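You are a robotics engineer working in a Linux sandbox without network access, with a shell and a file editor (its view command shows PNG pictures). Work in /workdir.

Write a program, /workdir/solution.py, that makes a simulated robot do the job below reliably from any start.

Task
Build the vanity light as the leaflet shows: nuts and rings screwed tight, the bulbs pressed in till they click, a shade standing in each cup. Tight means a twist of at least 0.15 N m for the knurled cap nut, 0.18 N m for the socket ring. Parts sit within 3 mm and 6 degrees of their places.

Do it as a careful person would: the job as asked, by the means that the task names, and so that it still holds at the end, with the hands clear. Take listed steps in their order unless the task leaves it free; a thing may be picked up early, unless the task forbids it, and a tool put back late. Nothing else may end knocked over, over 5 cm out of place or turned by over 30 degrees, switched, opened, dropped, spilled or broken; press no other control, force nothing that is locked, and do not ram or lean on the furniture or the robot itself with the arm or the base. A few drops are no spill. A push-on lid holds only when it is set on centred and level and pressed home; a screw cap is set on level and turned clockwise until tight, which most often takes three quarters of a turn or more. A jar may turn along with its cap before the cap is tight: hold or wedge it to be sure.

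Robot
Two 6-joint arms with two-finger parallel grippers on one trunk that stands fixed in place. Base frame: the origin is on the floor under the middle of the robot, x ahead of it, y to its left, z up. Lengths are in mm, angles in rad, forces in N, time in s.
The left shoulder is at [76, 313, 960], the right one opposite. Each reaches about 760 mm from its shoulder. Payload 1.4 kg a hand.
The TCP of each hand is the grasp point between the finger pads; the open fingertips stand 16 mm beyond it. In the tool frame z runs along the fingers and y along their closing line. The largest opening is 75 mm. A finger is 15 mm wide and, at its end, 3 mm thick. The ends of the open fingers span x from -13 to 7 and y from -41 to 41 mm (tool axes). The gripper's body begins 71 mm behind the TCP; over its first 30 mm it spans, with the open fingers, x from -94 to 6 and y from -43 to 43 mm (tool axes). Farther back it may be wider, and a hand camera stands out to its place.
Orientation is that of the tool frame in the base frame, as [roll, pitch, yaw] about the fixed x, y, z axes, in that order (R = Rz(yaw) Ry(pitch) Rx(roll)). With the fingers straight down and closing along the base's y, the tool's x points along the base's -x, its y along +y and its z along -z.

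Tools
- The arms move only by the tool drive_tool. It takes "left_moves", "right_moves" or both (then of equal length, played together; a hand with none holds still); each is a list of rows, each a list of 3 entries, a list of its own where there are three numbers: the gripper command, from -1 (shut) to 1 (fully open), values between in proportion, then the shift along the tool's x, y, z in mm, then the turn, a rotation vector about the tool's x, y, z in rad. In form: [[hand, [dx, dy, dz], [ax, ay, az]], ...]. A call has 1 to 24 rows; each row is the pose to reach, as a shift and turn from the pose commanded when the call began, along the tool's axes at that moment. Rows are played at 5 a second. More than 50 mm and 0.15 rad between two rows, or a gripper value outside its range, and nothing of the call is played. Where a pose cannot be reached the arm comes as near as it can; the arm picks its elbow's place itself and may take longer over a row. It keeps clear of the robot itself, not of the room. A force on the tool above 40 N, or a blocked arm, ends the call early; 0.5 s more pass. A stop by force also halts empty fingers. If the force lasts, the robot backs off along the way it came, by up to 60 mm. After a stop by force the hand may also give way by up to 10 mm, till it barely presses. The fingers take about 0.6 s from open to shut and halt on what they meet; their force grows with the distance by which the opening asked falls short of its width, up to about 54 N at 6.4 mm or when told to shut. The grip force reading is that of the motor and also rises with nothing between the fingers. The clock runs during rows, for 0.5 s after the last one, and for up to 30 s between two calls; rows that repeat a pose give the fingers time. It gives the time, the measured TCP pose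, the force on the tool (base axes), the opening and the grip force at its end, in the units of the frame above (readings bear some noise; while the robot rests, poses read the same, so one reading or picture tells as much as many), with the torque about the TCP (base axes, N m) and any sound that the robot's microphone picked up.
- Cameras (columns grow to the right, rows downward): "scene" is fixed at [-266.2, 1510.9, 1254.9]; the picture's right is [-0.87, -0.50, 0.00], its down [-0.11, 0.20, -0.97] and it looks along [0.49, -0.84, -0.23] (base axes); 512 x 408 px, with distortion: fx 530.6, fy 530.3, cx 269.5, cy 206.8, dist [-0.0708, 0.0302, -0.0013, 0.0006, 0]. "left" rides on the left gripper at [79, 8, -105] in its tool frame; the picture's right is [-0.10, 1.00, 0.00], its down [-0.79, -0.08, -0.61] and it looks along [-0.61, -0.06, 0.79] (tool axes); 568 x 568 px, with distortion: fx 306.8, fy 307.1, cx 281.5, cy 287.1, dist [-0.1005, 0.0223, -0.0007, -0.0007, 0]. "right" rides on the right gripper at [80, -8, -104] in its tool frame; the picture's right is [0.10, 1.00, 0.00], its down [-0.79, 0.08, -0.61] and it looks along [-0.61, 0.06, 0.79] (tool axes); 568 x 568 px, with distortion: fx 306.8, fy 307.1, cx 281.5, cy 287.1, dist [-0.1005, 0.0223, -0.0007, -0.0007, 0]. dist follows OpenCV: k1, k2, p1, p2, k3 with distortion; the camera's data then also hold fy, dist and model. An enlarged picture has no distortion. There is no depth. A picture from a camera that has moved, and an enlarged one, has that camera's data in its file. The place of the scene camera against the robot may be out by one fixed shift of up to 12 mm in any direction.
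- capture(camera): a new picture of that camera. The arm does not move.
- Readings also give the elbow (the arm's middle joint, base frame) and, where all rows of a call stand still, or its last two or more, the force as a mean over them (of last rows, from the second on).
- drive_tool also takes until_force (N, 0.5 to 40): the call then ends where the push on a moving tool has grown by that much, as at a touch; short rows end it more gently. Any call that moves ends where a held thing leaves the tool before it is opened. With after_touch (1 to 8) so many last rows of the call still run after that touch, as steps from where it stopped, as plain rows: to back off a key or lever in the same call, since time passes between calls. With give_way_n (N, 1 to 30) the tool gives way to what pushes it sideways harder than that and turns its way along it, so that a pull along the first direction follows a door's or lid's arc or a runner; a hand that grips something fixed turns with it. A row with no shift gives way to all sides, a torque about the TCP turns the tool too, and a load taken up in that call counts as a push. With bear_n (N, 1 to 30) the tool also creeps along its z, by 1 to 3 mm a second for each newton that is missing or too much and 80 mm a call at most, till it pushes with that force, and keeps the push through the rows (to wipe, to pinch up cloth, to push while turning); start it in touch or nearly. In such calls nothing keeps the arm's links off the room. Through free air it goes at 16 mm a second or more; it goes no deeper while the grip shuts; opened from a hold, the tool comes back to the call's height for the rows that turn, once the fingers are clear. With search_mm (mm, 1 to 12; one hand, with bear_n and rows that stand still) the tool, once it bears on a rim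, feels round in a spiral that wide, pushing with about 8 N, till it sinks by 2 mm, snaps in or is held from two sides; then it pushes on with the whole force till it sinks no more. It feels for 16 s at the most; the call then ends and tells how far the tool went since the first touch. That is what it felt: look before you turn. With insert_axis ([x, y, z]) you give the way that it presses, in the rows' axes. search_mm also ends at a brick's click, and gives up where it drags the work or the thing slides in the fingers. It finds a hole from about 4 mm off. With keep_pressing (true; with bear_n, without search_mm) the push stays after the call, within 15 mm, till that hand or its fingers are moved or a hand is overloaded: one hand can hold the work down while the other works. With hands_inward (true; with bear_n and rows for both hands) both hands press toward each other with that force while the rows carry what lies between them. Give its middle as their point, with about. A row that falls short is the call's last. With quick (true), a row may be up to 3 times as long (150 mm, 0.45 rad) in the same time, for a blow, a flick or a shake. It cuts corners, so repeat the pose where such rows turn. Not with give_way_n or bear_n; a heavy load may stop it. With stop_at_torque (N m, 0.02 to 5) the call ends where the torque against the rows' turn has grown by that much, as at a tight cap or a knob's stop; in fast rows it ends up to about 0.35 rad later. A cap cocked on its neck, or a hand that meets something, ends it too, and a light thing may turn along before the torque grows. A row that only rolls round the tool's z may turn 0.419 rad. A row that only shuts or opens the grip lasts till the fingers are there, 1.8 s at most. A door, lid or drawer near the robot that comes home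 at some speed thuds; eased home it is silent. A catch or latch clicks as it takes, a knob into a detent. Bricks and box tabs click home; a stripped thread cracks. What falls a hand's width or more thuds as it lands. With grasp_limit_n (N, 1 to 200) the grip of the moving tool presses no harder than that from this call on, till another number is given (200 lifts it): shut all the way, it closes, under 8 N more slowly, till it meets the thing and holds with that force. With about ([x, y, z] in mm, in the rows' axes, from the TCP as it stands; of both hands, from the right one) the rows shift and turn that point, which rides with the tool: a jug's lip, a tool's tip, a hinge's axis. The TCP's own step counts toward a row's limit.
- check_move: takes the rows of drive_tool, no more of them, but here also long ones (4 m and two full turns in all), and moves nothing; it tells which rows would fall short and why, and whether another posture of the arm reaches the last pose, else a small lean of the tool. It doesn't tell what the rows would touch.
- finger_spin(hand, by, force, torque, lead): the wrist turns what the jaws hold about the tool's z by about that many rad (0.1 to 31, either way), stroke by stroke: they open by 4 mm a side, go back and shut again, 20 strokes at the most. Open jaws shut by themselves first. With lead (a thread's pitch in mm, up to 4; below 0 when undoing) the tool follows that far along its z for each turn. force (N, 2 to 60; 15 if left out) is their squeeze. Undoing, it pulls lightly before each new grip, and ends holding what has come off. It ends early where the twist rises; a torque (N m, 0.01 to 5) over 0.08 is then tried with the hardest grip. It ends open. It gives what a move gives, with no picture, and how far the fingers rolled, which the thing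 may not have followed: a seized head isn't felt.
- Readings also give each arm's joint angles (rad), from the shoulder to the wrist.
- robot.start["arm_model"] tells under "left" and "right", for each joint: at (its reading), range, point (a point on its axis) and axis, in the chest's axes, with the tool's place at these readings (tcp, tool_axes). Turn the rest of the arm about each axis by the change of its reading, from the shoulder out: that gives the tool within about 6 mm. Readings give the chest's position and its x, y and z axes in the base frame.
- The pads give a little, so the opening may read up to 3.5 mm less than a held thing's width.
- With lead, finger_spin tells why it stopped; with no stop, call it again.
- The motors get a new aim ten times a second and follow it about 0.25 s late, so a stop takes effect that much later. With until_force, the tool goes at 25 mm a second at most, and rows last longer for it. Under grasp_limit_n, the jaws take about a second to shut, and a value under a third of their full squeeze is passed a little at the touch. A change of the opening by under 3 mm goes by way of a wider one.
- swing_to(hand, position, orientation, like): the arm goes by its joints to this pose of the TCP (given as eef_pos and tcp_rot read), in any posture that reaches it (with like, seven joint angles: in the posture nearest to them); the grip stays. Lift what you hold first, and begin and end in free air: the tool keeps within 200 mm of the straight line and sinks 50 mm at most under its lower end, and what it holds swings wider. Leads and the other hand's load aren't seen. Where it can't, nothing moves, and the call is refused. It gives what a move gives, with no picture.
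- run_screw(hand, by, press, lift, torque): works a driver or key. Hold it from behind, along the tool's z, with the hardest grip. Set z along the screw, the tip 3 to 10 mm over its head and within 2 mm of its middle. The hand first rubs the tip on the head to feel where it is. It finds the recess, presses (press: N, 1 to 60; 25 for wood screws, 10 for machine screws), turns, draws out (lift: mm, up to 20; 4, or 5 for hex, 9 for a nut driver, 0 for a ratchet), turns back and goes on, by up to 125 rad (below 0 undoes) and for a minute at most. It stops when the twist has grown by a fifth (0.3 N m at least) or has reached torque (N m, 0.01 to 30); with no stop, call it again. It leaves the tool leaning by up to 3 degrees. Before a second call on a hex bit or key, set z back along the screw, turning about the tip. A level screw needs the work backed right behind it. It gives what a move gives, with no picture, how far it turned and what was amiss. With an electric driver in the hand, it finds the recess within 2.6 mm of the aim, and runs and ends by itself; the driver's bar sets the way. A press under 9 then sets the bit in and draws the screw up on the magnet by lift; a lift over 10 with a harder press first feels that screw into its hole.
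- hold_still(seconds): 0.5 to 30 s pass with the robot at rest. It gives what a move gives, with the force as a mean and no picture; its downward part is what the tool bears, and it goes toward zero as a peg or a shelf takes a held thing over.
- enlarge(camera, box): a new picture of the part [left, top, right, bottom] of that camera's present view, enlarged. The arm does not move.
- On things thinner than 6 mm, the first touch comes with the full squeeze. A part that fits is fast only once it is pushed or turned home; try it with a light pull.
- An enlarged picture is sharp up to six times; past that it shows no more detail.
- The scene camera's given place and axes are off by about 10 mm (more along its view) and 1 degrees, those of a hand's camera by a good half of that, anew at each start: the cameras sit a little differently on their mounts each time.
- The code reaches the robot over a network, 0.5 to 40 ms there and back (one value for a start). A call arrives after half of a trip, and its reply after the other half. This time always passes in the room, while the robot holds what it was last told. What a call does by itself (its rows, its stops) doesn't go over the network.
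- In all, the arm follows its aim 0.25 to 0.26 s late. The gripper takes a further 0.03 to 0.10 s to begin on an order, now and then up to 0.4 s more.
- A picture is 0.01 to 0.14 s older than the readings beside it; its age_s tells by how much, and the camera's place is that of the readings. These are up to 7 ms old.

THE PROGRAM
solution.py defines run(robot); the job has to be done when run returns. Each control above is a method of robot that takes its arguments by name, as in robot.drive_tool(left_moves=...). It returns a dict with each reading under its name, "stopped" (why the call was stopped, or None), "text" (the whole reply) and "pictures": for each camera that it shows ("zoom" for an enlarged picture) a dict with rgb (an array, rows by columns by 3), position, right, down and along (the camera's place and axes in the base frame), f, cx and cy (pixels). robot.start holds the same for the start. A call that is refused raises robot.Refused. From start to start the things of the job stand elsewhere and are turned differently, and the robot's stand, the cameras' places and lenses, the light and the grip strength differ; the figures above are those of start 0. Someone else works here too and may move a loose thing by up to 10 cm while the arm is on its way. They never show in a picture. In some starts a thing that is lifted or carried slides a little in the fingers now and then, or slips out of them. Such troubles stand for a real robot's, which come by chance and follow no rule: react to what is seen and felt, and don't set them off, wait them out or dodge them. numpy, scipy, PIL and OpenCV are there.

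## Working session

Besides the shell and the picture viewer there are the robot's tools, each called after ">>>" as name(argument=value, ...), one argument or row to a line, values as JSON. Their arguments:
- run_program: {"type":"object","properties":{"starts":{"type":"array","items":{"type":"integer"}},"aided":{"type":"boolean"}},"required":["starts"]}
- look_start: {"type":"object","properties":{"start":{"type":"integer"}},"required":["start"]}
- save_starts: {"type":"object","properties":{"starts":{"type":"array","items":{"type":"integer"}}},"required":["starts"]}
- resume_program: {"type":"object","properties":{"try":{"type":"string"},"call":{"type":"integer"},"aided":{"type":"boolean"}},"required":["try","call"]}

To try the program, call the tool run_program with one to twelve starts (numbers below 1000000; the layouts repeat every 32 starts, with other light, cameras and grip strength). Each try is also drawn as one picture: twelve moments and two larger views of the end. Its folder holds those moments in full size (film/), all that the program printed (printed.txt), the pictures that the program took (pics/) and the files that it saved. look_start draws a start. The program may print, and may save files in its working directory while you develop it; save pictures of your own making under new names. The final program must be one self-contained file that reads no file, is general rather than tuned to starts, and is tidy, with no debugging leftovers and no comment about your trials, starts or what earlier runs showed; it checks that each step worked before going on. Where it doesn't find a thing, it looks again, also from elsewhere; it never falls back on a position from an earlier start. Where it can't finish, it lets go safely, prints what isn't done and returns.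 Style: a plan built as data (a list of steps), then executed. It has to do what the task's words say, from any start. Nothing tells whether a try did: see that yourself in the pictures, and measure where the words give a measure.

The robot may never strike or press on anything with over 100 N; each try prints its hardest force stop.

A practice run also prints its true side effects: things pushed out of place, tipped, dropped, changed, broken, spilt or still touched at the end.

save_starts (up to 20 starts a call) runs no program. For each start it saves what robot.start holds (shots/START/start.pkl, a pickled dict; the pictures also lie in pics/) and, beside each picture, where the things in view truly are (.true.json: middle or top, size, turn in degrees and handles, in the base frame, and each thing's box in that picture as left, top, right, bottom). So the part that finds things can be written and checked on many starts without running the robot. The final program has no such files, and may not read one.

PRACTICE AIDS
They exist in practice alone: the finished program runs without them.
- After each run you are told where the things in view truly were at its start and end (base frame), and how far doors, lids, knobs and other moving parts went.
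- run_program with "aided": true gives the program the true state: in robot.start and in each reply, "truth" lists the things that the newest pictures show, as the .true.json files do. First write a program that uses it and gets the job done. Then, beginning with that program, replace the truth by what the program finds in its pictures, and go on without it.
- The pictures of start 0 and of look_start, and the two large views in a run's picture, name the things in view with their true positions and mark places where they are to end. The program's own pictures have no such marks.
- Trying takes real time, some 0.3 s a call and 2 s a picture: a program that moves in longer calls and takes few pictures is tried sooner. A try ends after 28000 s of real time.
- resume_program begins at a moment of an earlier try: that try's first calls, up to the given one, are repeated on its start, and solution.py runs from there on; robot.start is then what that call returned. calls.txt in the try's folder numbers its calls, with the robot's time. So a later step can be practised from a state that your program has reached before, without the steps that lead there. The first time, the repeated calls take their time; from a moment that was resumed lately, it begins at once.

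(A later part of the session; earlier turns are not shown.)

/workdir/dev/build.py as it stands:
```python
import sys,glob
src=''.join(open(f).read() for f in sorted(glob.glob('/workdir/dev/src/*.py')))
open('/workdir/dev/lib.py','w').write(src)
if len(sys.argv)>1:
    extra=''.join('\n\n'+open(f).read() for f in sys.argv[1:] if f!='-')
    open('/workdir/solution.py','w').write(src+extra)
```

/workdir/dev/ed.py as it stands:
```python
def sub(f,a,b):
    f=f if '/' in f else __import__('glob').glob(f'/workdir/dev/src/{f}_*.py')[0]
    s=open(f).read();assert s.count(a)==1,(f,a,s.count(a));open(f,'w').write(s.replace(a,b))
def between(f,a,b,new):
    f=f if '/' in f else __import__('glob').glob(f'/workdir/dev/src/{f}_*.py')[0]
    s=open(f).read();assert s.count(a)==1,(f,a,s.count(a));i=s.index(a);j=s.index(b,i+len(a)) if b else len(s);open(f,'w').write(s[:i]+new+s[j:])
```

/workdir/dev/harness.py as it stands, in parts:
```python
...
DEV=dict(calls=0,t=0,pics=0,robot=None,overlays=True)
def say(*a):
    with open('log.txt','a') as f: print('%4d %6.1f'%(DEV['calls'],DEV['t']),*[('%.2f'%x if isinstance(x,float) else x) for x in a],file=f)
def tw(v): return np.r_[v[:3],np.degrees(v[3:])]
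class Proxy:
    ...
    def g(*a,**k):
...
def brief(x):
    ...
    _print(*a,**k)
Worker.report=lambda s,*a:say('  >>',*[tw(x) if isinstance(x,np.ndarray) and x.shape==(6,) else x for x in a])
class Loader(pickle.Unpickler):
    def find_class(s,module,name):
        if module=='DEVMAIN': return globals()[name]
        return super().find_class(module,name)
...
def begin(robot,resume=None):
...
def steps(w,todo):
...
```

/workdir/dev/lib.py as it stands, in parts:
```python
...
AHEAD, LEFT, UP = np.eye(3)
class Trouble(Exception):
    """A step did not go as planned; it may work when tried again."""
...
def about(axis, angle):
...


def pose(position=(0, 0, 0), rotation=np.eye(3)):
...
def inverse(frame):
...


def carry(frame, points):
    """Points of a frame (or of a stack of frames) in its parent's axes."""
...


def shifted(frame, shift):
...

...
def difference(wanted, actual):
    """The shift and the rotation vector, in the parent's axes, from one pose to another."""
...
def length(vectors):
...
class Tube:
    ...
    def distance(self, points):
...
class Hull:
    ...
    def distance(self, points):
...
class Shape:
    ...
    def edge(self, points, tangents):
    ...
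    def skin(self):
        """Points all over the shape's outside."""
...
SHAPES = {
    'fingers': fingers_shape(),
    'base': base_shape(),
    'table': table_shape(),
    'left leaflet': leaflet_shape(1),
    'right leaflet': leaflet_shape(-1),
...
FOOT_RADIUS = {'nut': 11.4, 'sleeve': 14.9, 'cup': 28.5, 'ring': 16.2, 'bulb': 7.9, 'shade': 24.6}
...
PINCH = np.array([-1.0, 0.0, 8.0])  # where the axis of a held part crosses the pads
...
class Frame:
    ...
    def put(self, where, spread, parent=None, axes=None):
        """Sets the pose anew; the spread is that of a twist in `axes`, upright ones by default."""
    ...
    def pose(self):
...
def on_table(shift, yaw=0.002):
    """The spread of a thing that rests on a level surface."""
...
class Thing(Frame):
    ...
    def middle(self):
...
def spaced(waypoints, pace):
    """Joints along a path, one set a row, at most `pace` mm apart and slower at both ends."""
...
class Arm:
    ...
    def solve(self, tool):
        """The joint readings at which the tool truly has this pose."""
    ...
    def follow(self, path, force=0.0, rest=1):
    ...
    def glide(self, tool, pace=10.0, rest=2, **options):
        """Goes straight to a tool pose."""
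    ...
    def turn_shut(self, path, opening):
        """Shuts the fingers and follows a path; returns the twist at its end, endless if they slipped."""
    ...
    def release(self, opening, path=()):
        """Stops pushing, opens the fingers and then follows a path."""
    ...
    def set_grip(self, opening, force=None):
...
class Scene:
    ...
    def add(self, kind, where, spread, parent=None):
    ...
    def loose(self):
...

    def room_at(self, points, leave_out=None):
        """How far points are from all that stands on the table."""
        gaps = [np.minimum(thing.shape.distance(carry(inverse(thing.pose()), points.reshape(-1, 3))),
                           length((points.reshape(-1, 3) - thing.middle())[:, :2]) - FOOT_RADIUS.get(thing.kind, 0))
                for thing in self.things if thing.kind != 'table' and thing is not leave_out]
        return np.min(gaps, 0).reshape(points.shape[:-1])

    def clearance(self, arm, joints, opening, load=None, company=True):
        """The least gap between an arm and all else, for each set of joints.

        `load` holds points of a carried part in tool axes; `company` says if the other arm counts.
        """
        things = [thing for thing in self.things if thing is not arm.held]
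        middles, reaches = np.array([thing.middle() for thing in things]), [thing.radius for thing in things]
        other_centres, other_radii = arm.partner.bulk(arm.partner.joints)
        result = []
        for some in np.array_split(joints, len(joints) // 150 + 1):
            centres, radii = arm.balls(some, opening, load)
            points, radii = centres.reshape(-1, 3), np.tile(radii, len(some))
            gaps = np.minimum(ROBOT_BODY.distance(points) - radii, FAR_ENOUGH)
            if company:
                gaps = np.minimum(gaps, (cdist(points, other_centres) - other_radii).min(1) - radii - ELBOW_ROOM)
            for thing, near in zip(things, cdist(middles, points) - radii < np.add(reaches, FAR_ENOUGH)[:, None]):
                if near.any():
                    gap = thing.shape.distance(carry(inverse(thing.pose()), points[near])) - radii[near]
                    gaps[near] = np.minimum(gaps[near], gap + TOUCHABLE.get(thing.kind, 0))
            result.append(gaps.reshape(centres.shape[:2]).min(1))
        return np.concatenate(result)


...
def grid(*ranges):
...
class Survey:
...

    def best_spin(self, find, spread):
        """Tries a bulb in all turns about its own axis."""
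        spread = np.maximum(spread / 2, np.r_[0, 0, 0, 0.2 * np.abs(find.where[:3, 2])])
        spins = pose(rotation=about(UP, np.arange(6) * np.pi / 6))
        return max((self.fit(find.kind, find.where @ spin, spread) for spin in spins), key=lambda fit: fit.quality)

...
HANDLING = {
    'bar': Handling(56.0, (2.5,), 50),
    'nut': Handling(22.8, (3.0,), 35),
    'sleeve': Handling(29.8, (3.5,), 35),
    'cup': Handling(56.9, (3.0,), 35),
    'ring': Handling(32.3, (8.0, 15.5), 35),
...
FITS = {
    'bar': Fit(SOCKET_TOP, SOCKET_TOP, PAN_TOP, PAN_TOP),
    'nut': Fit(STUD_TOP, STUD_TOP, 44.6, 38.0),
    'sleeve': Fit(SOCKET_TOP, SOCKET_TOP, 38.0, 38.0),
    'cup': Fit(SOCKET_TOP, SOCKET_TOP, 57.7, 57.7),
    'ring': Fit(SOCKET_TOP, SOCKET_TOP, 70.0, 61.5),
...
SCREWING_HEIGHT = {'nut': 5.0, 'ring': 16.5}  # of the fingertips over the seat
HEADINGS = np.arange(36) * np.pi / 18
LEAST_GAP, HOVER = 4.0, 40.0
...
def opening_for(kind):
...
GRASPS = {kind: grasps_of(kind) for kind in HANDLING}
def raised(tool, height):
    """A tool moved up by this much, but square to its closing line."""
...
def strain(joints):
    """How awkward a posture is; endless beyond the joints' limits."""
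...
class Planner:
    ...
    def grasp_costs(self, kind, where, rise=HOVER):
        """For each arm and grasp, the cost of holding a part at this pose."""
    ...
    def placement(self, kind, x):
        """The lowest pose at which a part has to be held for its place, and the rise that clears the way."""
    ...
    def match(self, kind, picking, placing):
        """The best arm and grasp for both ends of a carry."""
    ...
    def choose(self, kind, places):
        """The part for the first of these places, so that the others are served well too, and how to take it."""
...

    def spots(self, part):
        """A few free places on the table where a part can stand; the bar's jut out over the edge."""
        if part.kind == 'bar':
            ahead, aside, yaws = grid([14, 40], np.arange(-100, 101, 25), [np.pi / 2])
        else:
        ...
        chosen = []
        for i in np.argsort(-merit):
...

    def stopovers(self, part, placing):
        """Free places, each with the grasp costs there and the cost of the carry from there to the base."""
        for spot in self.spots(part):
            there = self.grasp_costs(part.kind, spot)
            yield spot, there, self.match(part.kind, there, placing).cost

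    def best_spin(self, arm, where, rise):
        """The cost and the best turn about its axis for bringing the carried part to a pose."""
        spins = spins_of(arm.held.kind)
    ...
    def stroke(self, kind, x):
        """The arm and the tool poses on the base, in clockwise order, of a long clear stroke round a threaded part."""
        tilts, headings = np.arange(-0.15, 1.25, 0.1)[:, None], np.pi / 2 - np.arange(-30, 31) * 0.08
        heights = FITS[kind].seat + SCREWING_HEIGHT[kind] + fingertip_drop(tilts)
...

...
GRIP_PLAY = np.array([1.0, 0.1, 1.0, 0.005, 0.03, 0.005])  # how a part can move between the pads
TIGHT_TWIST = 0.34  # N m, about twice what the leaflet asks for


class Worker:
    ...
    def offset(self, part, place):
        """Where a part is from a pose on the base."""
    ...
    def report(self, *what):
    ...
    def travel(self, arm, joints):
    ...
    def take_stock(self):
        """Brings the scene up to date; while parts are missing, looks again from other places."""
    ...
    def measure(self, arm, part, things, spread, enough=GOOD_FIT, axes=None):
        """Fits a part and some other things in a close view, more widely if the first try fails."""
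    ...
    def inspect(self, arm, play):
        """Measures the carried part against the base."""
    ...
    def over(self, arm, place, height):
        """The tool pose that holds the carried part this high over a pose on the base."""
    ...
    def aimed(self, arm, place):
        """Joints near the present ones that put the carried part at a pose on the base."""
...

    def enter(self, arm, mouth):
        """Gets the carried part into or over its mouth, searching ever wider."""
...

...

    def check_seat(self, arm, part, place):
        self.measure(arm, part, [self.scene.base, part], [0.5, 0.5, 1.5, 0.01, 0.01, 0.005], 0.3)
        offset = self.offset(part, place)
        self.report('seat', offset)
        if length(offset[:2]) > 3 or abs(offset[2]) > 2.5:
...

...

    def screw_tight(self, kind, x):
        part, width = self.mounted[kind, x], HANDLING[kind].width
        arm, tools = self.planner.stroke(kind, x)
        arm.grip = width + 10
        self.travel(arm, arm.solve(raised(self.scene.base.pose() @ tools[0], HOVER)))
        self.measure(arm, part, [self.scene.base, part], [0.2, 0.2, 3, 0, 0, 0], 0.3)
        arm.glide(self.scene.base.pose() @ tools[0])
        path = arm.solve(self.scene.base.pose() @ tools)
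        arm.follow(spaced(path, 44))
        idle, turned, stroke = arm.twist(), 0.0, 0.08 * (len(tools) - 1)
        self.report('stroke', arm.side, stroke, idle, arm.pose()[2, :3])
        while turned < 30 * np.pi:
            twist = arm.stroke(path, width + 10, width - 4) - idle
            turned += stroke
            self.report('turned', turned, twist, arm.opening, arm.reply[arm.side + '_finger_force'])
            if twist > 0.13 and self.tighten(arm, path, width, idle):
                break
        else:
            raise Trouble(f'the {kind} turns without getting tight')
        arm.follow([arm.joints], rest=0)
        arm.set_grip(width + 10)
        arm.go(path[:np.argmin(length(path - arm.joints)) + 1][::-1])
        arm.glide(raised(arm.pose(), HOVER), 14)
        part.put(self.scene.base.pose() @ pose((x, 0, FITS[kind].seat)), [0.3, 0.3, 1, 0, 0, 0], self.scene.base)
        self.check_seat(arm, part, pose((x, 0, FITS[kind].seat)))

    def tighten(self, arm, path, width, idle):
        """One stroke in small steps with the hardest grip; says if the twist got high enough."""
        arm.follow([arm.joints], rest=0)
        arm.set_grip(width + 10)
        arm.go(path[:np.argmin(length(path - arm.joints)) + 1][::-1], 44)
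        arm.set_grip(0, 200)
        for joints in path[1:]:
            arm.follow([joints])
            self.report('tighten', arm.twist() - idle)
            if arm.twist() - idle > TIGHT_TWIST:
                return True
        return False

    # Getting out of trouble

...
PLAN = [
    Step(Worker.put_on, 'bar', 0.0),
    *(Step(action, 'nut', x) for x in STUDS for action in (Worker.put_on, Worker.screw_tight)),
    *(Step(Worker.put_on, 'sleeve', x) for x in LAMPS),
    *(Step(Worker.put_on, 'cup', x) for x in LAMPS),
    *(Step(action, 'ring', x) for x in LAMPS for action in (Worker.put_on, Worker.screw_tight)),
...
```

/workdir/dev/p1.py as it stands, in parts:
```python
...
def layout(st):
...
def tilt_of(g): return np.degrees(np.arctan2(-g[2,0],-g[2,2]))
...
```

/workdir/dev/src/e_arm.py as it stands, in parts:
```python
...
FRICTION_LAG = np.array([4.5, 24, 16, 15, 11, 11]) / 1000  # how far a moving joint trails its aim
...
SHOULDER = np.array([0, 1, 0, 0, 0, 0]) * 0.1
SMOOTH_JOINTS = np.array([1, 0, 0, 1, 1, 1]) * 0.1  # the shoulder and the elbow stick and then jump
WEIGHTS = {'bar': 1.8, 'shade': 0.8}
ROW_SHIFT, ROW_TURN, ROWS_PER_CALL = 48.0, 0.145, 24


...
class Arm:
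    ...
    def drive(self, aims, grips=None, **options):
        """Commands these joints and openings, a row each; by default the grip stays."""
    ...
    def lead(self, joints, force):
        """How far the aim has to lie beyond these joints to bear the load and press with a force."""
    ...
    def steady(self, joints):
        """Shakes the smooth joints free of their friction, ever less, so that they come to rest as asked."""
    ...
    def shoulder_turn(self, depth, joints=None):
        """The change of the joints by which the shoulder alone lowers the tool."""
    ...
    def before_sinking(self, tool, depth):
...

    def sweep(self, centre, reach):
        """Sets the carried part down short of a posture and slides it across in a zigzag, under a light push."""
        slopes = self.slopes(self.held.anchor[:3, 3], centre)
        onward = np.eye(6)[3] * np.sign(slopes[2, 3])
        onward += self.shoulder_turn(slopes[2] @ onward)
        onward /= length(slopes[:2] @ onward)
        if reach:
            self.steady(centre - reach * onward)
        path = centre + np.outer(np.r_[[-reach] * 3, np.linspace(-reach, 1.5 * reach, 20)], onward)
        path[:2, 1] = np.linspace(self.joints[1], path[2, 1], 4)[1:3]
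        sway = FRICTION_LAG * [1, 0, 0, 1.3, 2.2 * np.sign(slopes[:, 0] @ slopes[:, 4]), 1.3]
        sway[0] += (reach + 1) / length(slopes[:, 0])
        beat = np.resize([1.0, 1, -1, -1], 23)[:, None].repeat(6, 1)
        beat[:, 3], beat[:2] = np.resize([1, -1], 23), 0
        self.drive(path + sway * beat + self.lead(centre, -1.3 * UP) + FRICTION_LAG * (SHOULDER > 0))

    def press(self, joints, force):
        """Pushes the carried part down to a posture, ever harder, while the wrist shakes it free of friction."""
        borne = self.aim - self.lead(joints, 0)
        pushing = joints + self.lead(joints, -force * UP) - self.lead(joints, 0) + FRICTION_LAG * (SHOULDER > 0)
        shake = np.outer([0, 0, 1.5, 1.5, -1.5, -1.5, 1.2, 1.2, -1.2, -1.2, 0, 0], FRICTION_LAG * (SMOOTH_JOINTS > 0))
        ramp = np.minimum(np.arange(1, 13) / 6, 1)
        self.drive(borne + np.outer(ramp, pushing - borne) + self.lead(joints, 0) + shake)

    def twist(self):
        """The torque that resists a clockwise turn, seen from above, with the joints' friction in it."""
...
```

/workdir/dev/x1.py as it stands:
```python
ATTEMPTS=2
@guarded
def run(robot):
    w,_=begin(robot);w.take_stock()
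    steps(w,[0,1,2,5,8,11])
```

```bash
cd /workdir/dev; python3 - <<'E'
from ed import *
between('i','    def screw_tight',None,'''    def screw_tight(self, kind, x):
        part, width = self.mounted[kind, x], HANDLING[kind].width
        arm, tools = self.planner.stroke(kind, x)
        arm.grip = width + 10
        self.travel(arm, arm.solve(raised(self.scene.base.pose() @ tools[0], HOVER)))
        self.measure(arm, part, [self.scene.base, part], [0.2, 0.2, 3, 0, 0, 0], 0.3)
        self.report('start', self.offset(part, pose((x, 0, 0))), part)
        tools = self.scene.base.pose() @ tools
        arm.glide(raised(tools[0], BACK_SWING))
        arm.follow(spaced(arm.solve(raised(tools, BACK_SWING)), 44))
        idle, lift, stroke = arm.twist(), 0.0, STROKE_STEP * (len(tools) - 1)
        self.report('stroke', arm.side, stroke, idle, arm.pose()[2, :3])
        for turned in np.arange(0, MOST_TURNS * 2 * np.pi, stroke):
            lift = np.clip(lift + 0.7 * self.swing_back(arm, tools, lift, width), -6, 6)
            twist = arm.turn_shut(arm.solve(tools), width - SCREWING_SQUEEZE[kind]) - idle
            self.report('turned', turned + stroke, twist, arm.opening, arm.reply[arm.side + '_finger_force'], lift, ((arm.pose() - tools[-1]) @ pose(PINCH))[:3, 3])
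            if twist > 0.13:
                self.swing_back(arm, tools, lift, width)
                if self.tighten(arm, arm.solve(tools), idle):
                    break
        else:
            raise Trouble(f'the {kind} turns without getting tight')
        arm.release(width + 10)
        self.swing_back(arm, tools, BACK_SWING, width)
        arm.glide(raised(arm.pose(), HOVER - BACK_SWING), 14)
        part.put(self.scene.base.pose() @ pose((x, 0, FITS[kind].seat)), [0.3, 0.3, 1, 0, 0, 0], self.scene.base)
        self.check_seat(arm, part, pose((x, 0, FITS[kind].seat)))

    def swing_back(self, arm, tools, lift, width):
        """Takes the open hand in an arc back to the start of a stroke; returns how much too low it ends."""
        arc = arm.solve(raised(tools, BACK_SWING))
        way_back = spaced([arm.joints, *arc[:np.argmin(length(arc - arm.joints)) + 1][::-1]], 46)
        descent = np.linspace(arc[0], arm.solve(raised(tools[0], lift)), 4)
        arm.release(width + 10, [*way_back, *descent[1:], descent[-1]])
        self.report('back', ((arm.pose() - tools[0]) @ pose(PINCH))[:3, 3])
        return ((tools[0] - arm.pose()) @ pose(PINCH))[2, 3]

    def tighten(self, arm, path, idle):
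        """One stroke in small steps with the hardest grip; says if the twist got high enough."""
        try:
            arm.set_grip(0, 200)
            for joints in spaced(path, 10):
                arm.follow([joints])
                self.report('tighten', arm.twist() - idle)
                if arm.twist() - idle > TIGHT_TWIST:
                    return True
        except Slip:
            pass
        return False
''')
sub('i',"TIGHT_TWIST = 0.34  # N m, about twice what the leaflet asks for\n","""TIGHT_TWIST = 0.32  # N m, about twice what the leaflet asks for
SCREWING_SQUEEZE = {'nut': 4.0, 'ring': 3.0}  # mm; the pads slip before a thread can strip
BACK_SWING, MOST_TURNS = 10.0, 15
""")
sub('h',"np.arange(-30, 31) * 0.08","np.arange(-30, 31) * STROKE_STEP")
sub('h',"HEADINGS = np.arange(36)","STROKE_STEP = 0.08\nHEADINGS = np.arange(36)")
sub('./harness.py',"Worker.report=lambda s,*a:say('  >>',*[tw(x) if isinstance(x,np.ndarray) and x.shape==(6,) else x for x in a])","""def truly(w,part=None):
    part=part or next((a.held for a in w.scene.arms if a.held),None)
    ts=[t for t in DEV.get('truth',[]) if part and t['name'].endswith(part.kind)]
    if not ts: return ''
    b=w.scene.base.pose()[:3,3];tb=np.array([np.round((b[0]-40)/50)*50+40,np.round((b[1]-20)/50)*50+20,740])
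    t=min(ts,key=lambda t:length(np.subtract(t['centre'],part.middle())))
    return 'TRUE %s foot %d tilt %d yaw %d BEL %s'%((t['centre']-tb)[:2],t['foot_top_z'][0]-740,t['tilt'],t['yaw'],(part.middle()-b).round(1)[:2])+' %.1f'%(part.pose()[2,3]-b[2])
Worker.report=lambda s,*a:say('  >>',*[tw(x) if isinstance(x,np.ndarray) and x.shape==(6,) else x for x in a],truly(s) if a[0] in('entered','lowered','home') else truly(s,a[-1]) if isinstance(a[-1],Thing) else '')""")
sub('i',"self.report('seat', offset)","self.report('seat', offset, part)")
sub('./harness.py',"*[('%.2f'%x if isinstance(x,float) else x) for x in a]","*[('%.2f'%x if isinstance(x,float) else '' if isinstance(x,Thing) else x) for x in a]")
open('x1.py','w').write('''ATTEMPTS=3
@guarded
def run(robot):
    start=int(os.getcwd().split('start')[-1])
    w,_=begin(robot);w.take_stock()
    steps(w,[0,1,2,3,4] if start in(2,0) else [0,5,8,11,12,17,20])
''')
E
python3 build.py harness.py x1.py && cd .. && python3 -c "import solution"; grep -hE 'swept|pressed|entered|lowered|seat' runs/022_start*/log.txt | cut -c1-120
cat > dev/off.py <<'E'
import sys;sys.path.insert(0,'/workdir')
import importlib.util,os
src=open('/workdir/dev/lib.py').read()+open('/workdir/dev/harness.py').read()
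exec(compile(src,'libh','exec'))
print=_print
DEV['proxy']=None
def load(run,start,cp=None):
    import glob
    fs=sorted(glob.glob('/workdir/runs/%03d_start%d/cp/*.pkl'%(run,start)),key=lambda f:int(f.split('/')[-1][:-4]))
    f=fs[0] if cp is None else [f for f in fs if f.endswith('/%d.pkl'%cp)][0]
    return Loader(open(f,'rb')).load()[1]
E
cd dev; cat > p2.py <<'E'
exec(open('/workdir/dev/off.py').read())
w=load(22,0);s=w.scene;P=w.planner
print([brief(t) for t in s.things])
bar=[t for t in s.things if t.kind=='bar'][0]
pick=P.grasp_costs('bar',bar.pose());place=P.grasp_costs('bar',*P.placement('bar',0))
print(np.isfinite(pick).sum((1,2)),np.isfinite(place).sum((1,2)),P.match('bar',pick,place).cost)
for spot,there,onward in P.stopovers(bar,place): print(spot[:3,3],np.isfinite(there).sum((1,2)),onward,P.match('bar',pick,there).cost)
along, tilt, lean = grid(np.arange(-60, 61, 20), np.arange(0, 0.7, 0.2), np.arange(-4, 5) * 0.13)
for nm,c in(('pick',pick),('place',place)):
  for i,r,col in zip(*np.nonzero(np.isfinite(c))):
    if nm=='place': print(nm,i,col,along[r],tilt[r],lean[r],c[i,r,col])
E
python3 p2.py | head -50
```

```text
  57  109.3   >> swept 1.80 [-2.12 -0.55 -5.9   0.34  0.41 -0.37]
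  58  112.2   >> pressed [-0.84  0.44 -9.97  0.36  0.52 -0.03]
  59  112.2   >> entered [ -0.36   0.82 -10.28   0.25   0.53   0.01]
  60  115.2   >> lowered 0.00 [ 0.65 -0.03  1.33]
  62  118.7 check_seat left bar(487,67,769) 
  63  118.7   >> seat [-0.67  0.64  0.74]
  80  142.9   >> swept 1.80 [-2.56 -0.62 -1.49  0.11  0.4  -0.25]
  81  145.8   >> pressed [-2.04  0.89 -1.56  0.31  0.34 -0.21]
  82  145.8   >> entered [-1.62  1.24 -1.33  0.41  0.33 -0.17]
  87  157.7   >> swept 2.50 [-3.34 -0.73 -1.71  0.17  0.71 -0.33]
  88  160.6   >> pressed [-2.73  1.29 -1.98  0.35  0.69 -0.15]
  89  160.6   >> entered [-2.02  0.84 -1.4   0.3   0.53 -0.17]
  94  172.5   >> swept 3.50 [-1.4  -1.03 -1.64 -0.03 -0.06 -0.45]
  95  175.4   >> pressed [ 0.44  0.13 -6.7  -0.1  -0.05 -0.39]
  96  175.4   >> entered [ 0.52  0.08 -6.72 -0.1  -0.13 -0.4 ]
  96  175.4   >> lowered 0.00 [ 0.45 -0.27 -1.82]
  98  177.9 check_seat left nut(488,123,784) 
  99  177.9   >> seat [ 0.46 -0.03 -0.45]
  56  101.8   >> swept 1.80 [-0.18 -2.75 -6.3  -0.54  0.34 -0.2 ]
  57  104.7   >> pressed [-0.89 -1.   -9.02 -0.56  0.51 -0.09]
  58  104.7   >> entered [-0.69 -1.28 -9.94 -0.42  0.54 -0.05]
  59  107.8   >> lowered 0.00 [-1.37 -0.07  2.3 ]
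  61  111.3 check_seat right bar(541,-85,769) 
  62  111.3   >> seat [-0.39  0.54  0.18]
 124  215.2   >> swept 1.80 [-0.31 -2.11 -0.97 -0.42  0.83 -0.63]
 125  218.2   >> pressed [-1.35 -0.27 -1.33 -0.33  0.87 -0.6 ]
 126  218.2   >> entered [-0.48 -1.35 -0.69 -0.31  0.98 -0.78]
 131  230.6   >> swept 2.50 [ 1.05 -2.85 -1.32 -0.26  0.17 -0.51]
 132  233.5   >> pressed [-0.58 -0.33 -1.69 -0.26  0.23 -0.2 ]
 133  233.5   >> entered [ 0.    0.11 -1.01 -0.1   0.19 -0.22]
 138  245.7   >> swept 3.50 [ 1.1  -1.17 -1.38 -0.02  0.01 -0.49]
 139  248.6   >> pressed [ 0.16  0.38 -1.86  0.02  0.08 -0.31]
 140  248.6   >> entered [ 0.56  1.39 -0.64  0.21 -0.02 -0.26]
 145  260.8   >> swept 4.50 [ 2.58 -1.5  -6.06  0.1  -0.33 -0.42]
 146  263.7   >> pressed [ 1.16  0.58 -6.23  0.09 -0.24 -0.03]
 147  263.7   >> entered [ 1.56  0.51 -5.98  0.09  0.24 -0.09]
 147  263.7   >> lowered 0.00 [ 0.86  1.4  -1.08]
 149  266.5 check_seat right nut(541,-30,784) 
 150  266.5   >> seat [ 0.31  0.74  0.78]
  56  105.4   >> swept 1.80 [ 0.01 -2.81 -7.25 -0.6   0.6  -0.22]
  57  108.3   >> pressed [-1.19 -1.31 -9.34 -0.58  0.91 -0.13]
  58  108.3   >> entered [-0.89 -1.46 -9.71 -0.41  0.9  -0.06]
  59  111.4   >> lowered 0.00 [-0.95 -0.52  1.28]
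  61  114.8 check_seat right bar(533,-26,769) 
  62  114.8   >> seat [ 0.07  0.22  0.8 ]
  79  140.7   >> swept 1.80 [-0.31 -2.53 -1.94 -0.33  0.6  -0.74]
  80  143.6   >> pressed [-1.55 -0.56 -2.46 -0.2   0.65 -0.63]
  81  143.6   >> entered [-0.16 -0.81 -0.29 -0.18  0.49 -0.74]
  86  155.6   >> swept 2.50 [ 1.15 -1.57 -0.96  0.05 -0.   -0.84]
  87  158.5   >> pressed [ 0.73  0.6  -5.5   0.18  0.01 -0.59]
  88  158.5   >> entered [ 1.71  0.39 -4.09  0.04  0.01 -0.62]
  88  158.5   >> lowered 0.00 [ 0.82  1.55  0.81]
  90  161.2 check_seat right nut(533,27,784) 
  91  161.2   >> seat [ 0.31  0.57  1.09]
['base(585,16,740)', 'bar(374,42,740)', 'shade(513,-198,740)', 'shade(376,-213,740)', 'shade(482,-289,740)', 'cup(557,297,739)', 'cup(431,271,739)', 'cup(724,306,739)', 'sleeve(456,128,739)', 'sleeve(518,227,739)', 'ring(513,151,739)', 'ring(480,-95,740)', 'sleeve(359,267,739)', 'ring(601,-266,740)', 'nut(442,46,740)', 'nut(386,-284,740)', 'bulb(468,-26,740)', 'bulb(542,-32,740)', 'bulb(540,56,739)', 'table(305,19,740)', 'left leaflet(645,202,741)', 'right leaflet(639,-178,739)', 'rack(495,16,740)']
[ 28  26] [ 2  1] inf
[ 319.05   19.03  740.26] [ 0  0] inf inf
place 0 0 -60 0.6000000000000001 0.13 2.023616338041249
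place 0 1 60 0.0 -0.26 2.547378369106297
place 1 1 -20 0.4 -0.26 1.5496167672015317
```

```bash
cd /workdir/dev; cat p1.py; ls ../shots; grep -n "def " u.py
```

```text
from u import *
import json
def layout(st):
    start=pickle.load(open(f'/workdir/shots/{st}/start.pkl','rb'));seen=[]
    for f in glob.glob(f'/workdir/shots/{st}/**/*.true.json',recursive=True):
        d=json.load(open(f))
        for t in (d if isinstance(d,list) else d.get('things',d)):
            if not any(t['name']==u['name'] and length(np.subtract(t['centre'],u['centre']))<5 for u in seen): seen.append(t)
    s=Scene(FakeRobot(start));bar=[t for t in seen if t['name']=='cover bar'][0]['centre']
    bx=round((bar[0]+220-40)/50)*50+40;by=round((bar[1]-20)/50)*50+20
    B=pose([bx,by,740]);b=B@pose(rotation=about(UP,-np.pi/2));s.base=s.add('base',b,on_table(1))
    hw=min([205]+[abs(t['centre'][1]-by)-t['size'][0]/2-10 for t in seen if t['centre'][0]+t['size'][0]/2>bx+50])
    s.table=s.add('table',B@pose([-280,0,0]),on_table(1));s.add('left leaflet',B@pose([50,hw,0]),on_table(1));s.add('right leaflet',B@pose([50,-hw,0]),on_table(1));s.add('rack',b@pose([0,-90,0]),on_table(1))
    for t in seen:
        k=NAMES[t['name']];z=t['foot_top_z'][0]
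        s.add(k,pose([t['centre'][0],t['centre'][1],z],about(UP,np.radians(t['yaw']))),on_table(1))
    return s,bx,by
GOALS=[('bar',(0,),29.1,91.4),('nut',STUDS,37.9,49.5),('sleeve',SOCKETS,37.9,91.4),('cup',SOCKETS,57.6,91.4),('ring',SOCKETS,61.4,91.4),('bulb',SOCKETS,79.1,91.4),('shade',SOCKETS,61.4,133)]
def tilt_of(g): return np.degrees(np.arctan2(-g[2,0],-g[2,2]))
if __name__=='__main__':
  for st in map(int,sys.argv[1:]):
    t0=time.time();s,bx,by=layout(st);P=Planner(s);out=[]
    for kind,xs,seat,entry in GOALS:
        parts=[t for t in s.things if t.kind==kind];xs=list(xs)
        while xs and parts:
            pk={(a,p):P.grasp_costs(a,kind,p.pose(),HOVER) for a in s.arms for p in parts}
            pl={(a,x):P.grasp_costs(a,kind,s.base.pose()@pose([x,0,seat+(8 if kind=='bar' else 0)]),entry-seat+12) for a in s.arms for x in xs}
            opts=[(P.match(a,kind,pk[a,p],pl[a,x],s.base.pose()@pose([x,0,seat])),p,x) for a in s.arms for p in parts for x in xs]
            c,p,x=min(opts,key=lambda o:o[0].cost)
            if np.isfinite(c.cost): out.append('%s%s%+d:%.0f/%d'%(kind[:2],c.arm.side[0].upper(),x/55,c.cost,tilt_of(c.grasp)))
            else:
                out.append('%s%+d:VIA[%s|%s]'%(kind[:2],x/55,''.join(a.side[0] for a in s.arms if np.isfinite(pk[a,p]).any()),''.join(a.side[0] for a in s.arms if np.isfinite(pl[a,x]).any())))
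            p.put(c.goal,on_table(1));parts.remove(p);xs.remove(x)
    print(st,bx,by,' '.join(out),'%.0fs'%(time.time()-t0),flush=True)
0
1
10
11
12
13
14
15
2
3
4
5
6
7
8
9
7:    def __init__(s,start): s.start=start
8:def load_survey(st):
16:def overlay(s,view,things=None,k=1,cam=None,hands=None):
23:def sheet(ims,cols,name='m'):
27:def calibrated(st):
36:def posed(v):
38:def true_shift(s):
```

```bash
cd /workdir/dev; python3 - <<'E'
from ed import *
between('h','    def stopovers','    def best_spin','''    def stopovers(self, part, placing):
        """Free places, each with the grasp costs there and the cost of the carry from there to the base."""
        self.scene.things.remove(part)
        options = [(spot, self.grasp_costs(part.kind, spot)) for spot in self.spots(part.kind)]
        self.scene.things.append(part)
        return [(spot, there, self.match(part.kind, there, placing).cost) for spot, there in options]

''')
between('h','    def spots','    def stopovers','''    def spots(self, kind):
        """A few free places on the table where a part can stand; the bar's jut out over the edge."""
        if kind == 'bar':
            ahead, aside, yaws = grid([14, 40], np.arange(-100, 101, 25), [np.pi / 2])
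        else:
            ahead, aside, yaws = grid(np.arange(45, 220, 25), np.arange(-300, 301, 25), [0])
        places = self.scene.table.pose() @ pose(np.c_[ahead, aside, 0 * ahead], about(UP, yaws))
        room = self.scene.room_at(carry(places, SHAPES[kind].skin()[::4])).min(1)
        merit = np.minimum(room, 60) - 0.15 * length(places[:, :2, 3] - [400, 0]) - 0.5 * ahead * (kind == 'bar')
        chosen = []
        for i in np.argsort(-merit):
            if room[i] > 8 and len(chosen) < 8 and all(length(places[i, :3, 3] - other[:3, 3]) > 45 for other in chosen):
                chosen.append(places[i])
        turns = HEADINGS[:18:6] if kind == 'bulb' else [0]
        return [place @ pose(rotation=about(UP, yaw)) for place in chosen for yaw in turns]

''')
between('f','    def room_at','    def clearance','''    def room_at(self, points):
        """How far points are from all that stands on the table."""
        gaps = [np.minimum(thing.shape.distance(carry(inverse(thing.pose()), points.reshape(-1, 3))),
                           length((points.reshape(-1, 3) - thing.middle())[:, :2]) - FOOT_RADIUS.get(thing.kind, 0))
                for thing in self.things if thing.kind != 'table']
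        return np.min(gaps, 0).reshape(points.shape[:-1])

''')
between('./p1.py','GOALS=',None,'''def tilt_of(g): return np.degrees(np.arctan2(-g[2,0],-g[2,2]))
if __name__=='__main__':
  for st in map(int,sys.argv[1:]):
    t0=time.time();s,bx,by=layout(st);P=Planner(s);out=[];done=set()
    for step in PLAN:
        kind,x=step.kind,step.place
        try:
            if step.action.__name__=='screw_tight':
                if (kind,x) in done: arm,tools=P.stroke(kind,x);out.append('S%s%.1f/%d'%(arm.side[0],STROKE_STEP*(len(tools)-1),np.degrees(np.arccos(-tools[0][2,2]))))
                continue
            if not [p for p in s.loose() if p.kind==kind]: continue
            places=[x]+[q.place for q in PLAN if q.kind==kind and q.place!=x and (kind,q.place) not in done and q.action.__name__=='put_on']
            p,c=P.choose(kind,places)
            out.append('%s%s%+d:%.0f/%d'%(kind[:2],c.arm.side[0].upper(),x/55,c.cost,tilt_of(c.grasp)))
            p.put(s.base.pose()@pose([x,0,FITS[kind].seat]),on_table(1));p.fitted=True;done.add((kind,x))
        except Trouble as e:
            out.append('%s%+d:FAIL'%(kind[:2],x/55))
            if kind=='bar': p=[p for p in s.loose() if p.kind==kind][0];p.put(s.base.pose()@pose([x,0,FITS[kind].seat]),on_table(1));p.fitted=True
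    print(st,bx,by,' '.join(out),'%.0fs'%(time.time()-t0),flush=True)
''')
E
python3 build.py; (python3 p1.py 0 3 7 9 1 2 4 5 > /tmp/a.txt 2>&1 & python3 p1.py 13 14 6 8 10 11 12 15 > /tmp/b.txt 2>&1; wait); cat /tmp/a.txt /tmp/b.txt
```

```text
0 590 20 baL+0:12/0 nuL-1:0/42 Sl1.0/48 nuR+1:1/42 Sr1.0/48 slR+0:1/51 slL-2:0/34 slR+2:0/42 cuL+0:1/42 cuL-2:1/34 cuL+2:2/60 riR+0:1/42 Sl1.6/48 riL-2:0/42 Sl1.9/54 buL+0:1/51 buL-2:1/42 shL+0:1/60 shL-2:0/51 shR+2:1/42 7s
3 590 20 baL+0:12/0 nuL-1:1/34 Sl1.0/48 nuR+1:1/51 Sr1.0/48 slL+0:1/42 slL-2:0/34 slR+2:0/42 cuL+0:1/42 cuL-2:1/34 cuL+2:1/60 riR+0:1/51 Sl1.6/48 riL-2:0/42 Sl1.9/54 buL+0:2/60 bu-2:FAIL bu+2:FAIL shL+0:1/60 shL-2:0/51 shR+2:0/42 37s
7 590 -80 baR+0:11/0 nuR-1:0/42 Sr1.0/48 nuR+1:1/25 Sr1.3/20 slR+0:0/42 slL-2:0/42 slR+2:0/34 cuL+0:2/68 cuL-2:0/42 cuR+2:1/42 riR+0:1/42 Sr1.8/48 riL-2:1/42 Sl1.9/65 buR+0:1/42 buL-2:1/51 shR+0:1/42 shL-2:1/60 shR+2:0/42 7s
9 590 -30 baR+0:12/0 nuR-1:2/60 Sl0.6/42 nuR+1:0/42 Sr1.0/48 slR+0:0/51 slL-2:0/42 slR+2:0/42 cuL+0:1/51 cuL-2:0/42 cuR+2:1/42 riR+0:1/42 Sr1.6/60 riL-2:1/42 Sl1.9/54 buR+0:0/42 buL-2:0/42 shR+0:1/51 shL-2:1/60 shR+2:0/42 7s
1 490 20 baL+0:2/22 nuL-1:0/25 Sl1.9/14 nuR+1:0/42 Sr1.9/14 slL+0:0/25 slL-2:1/17 slR+2:1/42 cuL+0:0/34 cuL-2:0/17 cuR+2:0/25 riL+0:0/34 Sl1.9/31 ri-2:FAIL ri+2:FAIL buR+0:0/42 buR-2:1/51 shL+0:0/42 shR-2:2/68 shR+2:0/25 16s
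2 540 -80 baR+0:3/34 nuR-1:0/34 Sr1.4/20 nuR+1:0/25 Sr1.9/14 slR+0:0/42 slL-2:0/34 slR+2:0/25 cuL+0:1/42 cuL-2:0/34 cuR+2:0/34 riR+0:1/34 Sr1.9/48 riL-2:1/42 Sl1.9/54 buL+0:1/51 buL-2:1/51 shR+0:1/34 shR-2:1/51 shR+2:1/34 8s
4 540 -80 baR+0:3/34 nuL-1:0/42 Sr1.4/20 nuR+1:1/25 Sr1.9/14 slR+0:0/34 slR-2:0/42 slR+2:0/25 cuL+0:1/42 cuL-2:0/34 cuR+2:0/34 riR+0:1/34 Sr1.9/48 riL-2:1/51 Sl1.9/54 buR+0:1/34 buR-2:1/42 shR+0:0/34 shR-2:1/51 shR+2:1/25 7s
5 540 -30 baR+0:4/34 nuR-1:1/51 Sl1.4/20 nuR+1:0/42 Sr1.9/20 slR+0:0/42 slL-2:0/34 slR+2:0/25 cuL+0:1/60 cuL-2:0/34 cuR+2:0/34 riR+0:1/34 Sr1.9/48 riL-2:0/34 Sl1.9/42 buR+0:0/34 buL-2:1/51 shR+0:0/42 shL-2:1/51 shR+2:0/34 8s
13 590 -80 baR+0:12/0 nuR-1:1/42 Sr1.0/48 nuR+1:0/34 Sr1.3/20 slR+0:0/42 slL-2:1/42 slR+2:0/34 cuL+0:1/51 cuL-2:1/42 cuR+2:0/42 riL+0:1/68 Sr1.8/48 riL-2:1/42 Sl1.9/65 riR+2:1/34 Sr1.9/42 buR+0:1/42 shR+0:1/42 shR-2:1/60 shR+2:0/42 7s
14 640 20 baR+0:19/11 nuL-1:1/42 Sl0.8/48 nuR+1:1/51 Sr0.5/42 slL+0:2/42 slL-2:1/42 slR+2:1/42 cuR+0:1/60 cuL-2:1/42 cu+2:FAIL riR+0:1/60 Sl1.4/60 riR-2:2/68 Sl1.9/65 buR+0:2/60 buL-2:1/51 shR+0:1/68 shL-2:1/60 shR+2:1/51 6s
6 540 20 baL+0:4/34 nuL-1:0/25 Sl1.9/20 nuR+1:1/34 Sr1.6/20 slR+0:0/51 slL-2:0/25 slR+2:0/34 cuL+0:0/42 cuL-2:1/25 cuL+2:1/51 riL+0:1/51 Sl1.9/48 riL-2:0/34 Sl1.9/25 buR+0:1/51 buL-2:0/34 shR+0:1/42 shL-2:0/42 shR+2:0/34 8s
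8 540 -30 baR+0:3/34 nuL-1:0/34 Sl1.4/20 nuR+1:1/25 Sr1.9/20 slR+0:0/42 slL-2:0/34 slR+2:0/34 cuL+0:1/42 cuL-2:1/25 cuR+2:0/42 riR+0:1/25 Sr1.9/48 riL-2:1/42 Sl1.9/42 buR+0:1/42 buL-2:0/42 shR+0:0/42 shL-2:1/60 shR+2:0/34 9s
10 540 -80 baR+0:3/34 nuR-1:0/42 Sr1.4/20 nuR+1:0/25 Sr1.9/14 slR+0:0/34 slR-2:0/42 slR+2:0/25 cuR+0:0/42 cuL-2:0/34 cuR+2:0/34 riR+0:0/34 Sr1.9/48 riL-2:1/51 Sl1.9/54 buR+0:0/42 buL-2:0/42 shR+0:1/34 shR-2:1/51 shR+2:0/25 9s
11 490 -80 baR+0:2/11 nuR-1:0/25 Sr1.9/14 nuR+1:0/17 Sr1.9/14 slR+0:0/25 slR-2:0/34 cuR+0:0/34 cuL-2:0/34 cuR+2:0/25 riL+0:1/51 Sr1.9/20 riL-2:0/25 Sl1.9/25 riR+2:1/8 Sr1.9/14 buR+0:0/25 buL-2:1/34 shR+0:0/34 shL-2:1/51 shR+2:1/25 12s
12 540 -30 baR+0:3/34 nuL-1:0/34 Sl1.4/20 nuR+1:0/25 Sr1.9/20 slR+0:0/42 slL-2:0/34 sl+2:FAIL cuL+0:0/42 cuL-2:0/34 cuR+2:1/42 riR+0:0/42 Sr1.9/42 ri-2:FAIL ri+2:FAIL buR+0:1/34 bu-2:FAIL bu+2:FAIL shL+0:1/60 shL-2:0/42 shR+2:0/34 47s
15 540 20 baL+0:4/34 nuL-1:1/42 Sl1.9/20 nuR+1:0/34 Sr1.6/20 slR+0:0/42 slL-2:0/25 slR+2:0/34 cuL+0:0/42 cuL-2:0/25 cuR+2:0/42 riL+0:1/42 Sl1.9/48 riL-2:0/34 Sl1.9/25 buL+0:0/42 buL-2:0/25 shR+0:1/42 shR-2:1/60 shR+2:0/34 8s
```

```bash
cd /workdir/dev; cat > p3.py <<'E'
exec(open('p1.py').read().split("if __name__")[0])
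for st in (3,1,14,12,9,7):
    s,bx,by=layout(st);P=Planner(s)
    for p in s.loose():
        if p.kind=='bar': continue
        c=P.grasp_costs(p.kind,p.pose())
        if np.isfinite(c).sum()<6:
            tools=p.pose()@GRASPS[p.kind][0].reshape(-1,4,4);o=[]
            for a in s.arms:
                q=a.solve(tools);ok=np.isfinite(strain(q))&np.isfinite(strain(a.solve(raised(tools,HOVER))))
                o.append((ok.sum(),s.clearance(a,q[ok],opening_for(p.kind),company=False).max().round(1) if ok.any() else None))
            near=sorted([(round(float(t.shape.distance(carry(inverse(t.pose()),p.middle())))),t.kind) for t in s.things if t is not p and t.kind!='table'])[:3]
            print(st,(bx,by),p.kind,p.pose()[:3,3],np.isfinite(c).sum(),o,near)
E
python3 p3.py
```

```text
1 (490, 20) shade [ 708. -204.  740.] 4 [(np.int64(0), None), (np.int64(67), np.float64(6.4))] [(34, 'right leaflet'), (174, 'left leaflet'), (191, 'base')]
1 (490, 20) ring [411. -35. 740.] 0 [(np.int64(460), np.float64(3.9)), (np.int64(524), np.float64(3.9))] [(0, 'rack'), (45, 'base'), (55, 'nut')]
14 (640, 20) cup [741. 241. 740.] 0 [(np.int64(24), np.float64(-2.4)), (np.int64(0), None)] [(39, 'left leaflet'), (78, 'base'), (80, 'cup')]
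12 (540, -30) sleeve [676. 221. 740.] 0 [(np.int64(52), np.float64(-12.0)), (np.int64(0), None)] [(7, 'right leaflet'), (76, 'cup'), (123, 'base')]
12 (540, -30) ring [ 696. -296.  740.] 0 [(np.int64(0), None), (np.int64(84), np.float64(-0.6))] [(22, 'left leaflet'), (148, 'base'), (160, 'shade')]
12 (540, -30) bulb [584. -16. 740.] 1 [(np.int64(229), np.float64(5.6)), (np.int64(257), np.float64(3.3))] [(18, 'base'), (18, 'right leaflet'), (25, 'left leaflet')]
9 (590, -30) nut [ 680. -300.  740.] 4 [(np.int64(0), None), (np.int64(52), np.float64(6.0))] [(52, 'shade'), (65, 'right leaflet'), (104, 'base')]
7 (590, -80) cup [752. 201. 740.] 3 [(np.int64(18), np.float64(6.0)), (np.int64(0), None)] [(76, 'left leaflet'), (140, 'cup'), (162, 'base')]
```

```bash
cd /workdir/dev; python3 - <<'E'
from ed import *
between('e','    def sweep(','    def press(','''    def sweep(self, centre, reach):
        """Sets the carried part down short of a posture and slides it across in a zigzag till it sinks or is past."""
        point = self.held.anchor[:3, 3]
        slopes = self.slopes(point, centre)
        onward = np.eye(6)[3] * np.sign(slopes[2, 3])
        onward += self.shoulder_turn(slopes[2] @ onward)
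        onward /= length(slopes[:2] @ onward)
        self.steady(centre - reach * onward)
        sway = FRICTION_LAG * [1, 0, 0, 1.3, 2.2 * np.sign(slopes[:, 0] @ slopes[:, 4]), 1.3]
        sway[0] += (reach + 0.5) / length(slopes[:, 0])
        beat = np.resize([1.0, 1, -1, -1], 12)[:, None].repeat(6, 1)
        beat[:, 3] = np.resize([1, -1], 12)
        pushing = centre + self.lead(centre, -SWEEPING_PUSH * UP) + FRICTION_LAG * (SHOULDER > 0)
        landing = list(np.linspace(self.aim, pushing - reach * onward, 5)[1:])
        for ahead in np.arange(-reach, reach + 9, 3.0):
            self.drive(landing + list(pushing + np.outer(ahead + np.arange(12) / 4, onward) + sway * beat))
            landing, gone = [], slopes @ (self.joints - centre)
            self.report('sweep', ahead, gone @ slopes @ onward, gone, self.reply[self.side + '_contact_force'])
            if gone[2] < -2.8 or gone @ slopes @ onward > reach:
                return

    def report(self, *what):
        pass

''')
sub('e',"WEIGHTS = {'bar': 1.8, 'shade': 0.8}\n","WEIGHTS = {'bar': 1.8, 'shade': 0.8}\nSWEEPING_PUSH = 1.5\n")
between('i','    def enter(self','    def check_seat','''    def push(self, arm, place, force):
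        """Presses the carried part straight down toward the level of a pose on the base."""
        arm.press(self.aimed(arm, place @ pose(self.offset(arm.held, place) * [1, 1, 0])), force)

    def enter(self, arm, mouth):
        """Gets the carried part into or over its mouth, searching ever wider."""
        part = arm.held
        sight = (inverse(self.scene.base.pose()) @ arm.pose() @ arm.camera.anchor)[:3, 2]
        guess = shifted(mouth, DEPTH_BIAS * sight * [1, 1, 0])
        for reach in (0.5, 2.5, 3.5) if part.kind == 'shade' else (1.8, 2.5, 3.5, 4.5):
            arm.glide(arm.before_sinking(self.over(arm, guess, 0), 6), 6)
            self.inspect(arm, 0.7)
            arm.sweep(self.aimed(arm, shifted(guess, -UP)), reach)
            self.push(arm, shifted(mouth, -4 * UP), 2.5)
            self.report('pressed', reach, difference(part.pose(), self.scene.base.pose() @ mouth))
            self.inspect(arm, 0.7)
            self.report('entered', difference(part.pose(), self.scene.base.pose() @ mouth), arm.camera.pose()[:3, 2])
            if self.offset(part, mouth)[2] < -2.7:
                return
            arm.glide(raised(arm.pose(), 8), 6)
        raise Trouble(f'the {part.kind} did not go on')

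    def lower(self, arm, place):
        """Lets the carried part slide down as far as the fingers can follow."""
        heights = np.arange(0, 9, 2.0)
        tools = np.array([self.over(arm, place, height) for height in heights])
        height = heights[np.argmax(self.scene.clearance(arm, arm.solve(tools), opening_for(arm.held.kind)) > 2)]
        if self.offset(arm.held, place)[2] > height + 4:
            arm.glide(self.over(arm, place, height), 6)
        for force in (1, 3, 5, None):
            self.report('lowered', height, self.offset(arm.held, place))
            if self.offset(arm.held, place)[2] < height + 3:
                return
            if force:
                self.push(arm, shifted(place, height * UP), force)
        raise Trouble(f'the {arm.held.kind} is stuck on its way down')

    def press_home(self, arm, place):
        """Pushes the carried part in, ever harder, till it clicks."""
        for force in range(4, 33, 3):
            if arm.clicked:
                return
            self.push(arm, place, force)
            self.report('home', force, self.offset(arm.held, place), arm.reply[arm.side + '_contact_force'])
        if not arm.clicked:
            raise Trouble(f'the {arm.held.kind} did not click')

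''')
sub('i',"TIGHT_TWIST = 0.32","DEPTH_BIAS = 1.0  # a held part looks this much farther from the camera than it is\nTIGHT_TWIST = 0.32")
sub('./harness.py',"class Loader(","Arm.report=lambda s,*a:say('    >',*a)\nclass Loader(")
E
python3 build.py harness.py x1.py && cd .. && python3 -c "import solution"
```

```text
(no output)
```

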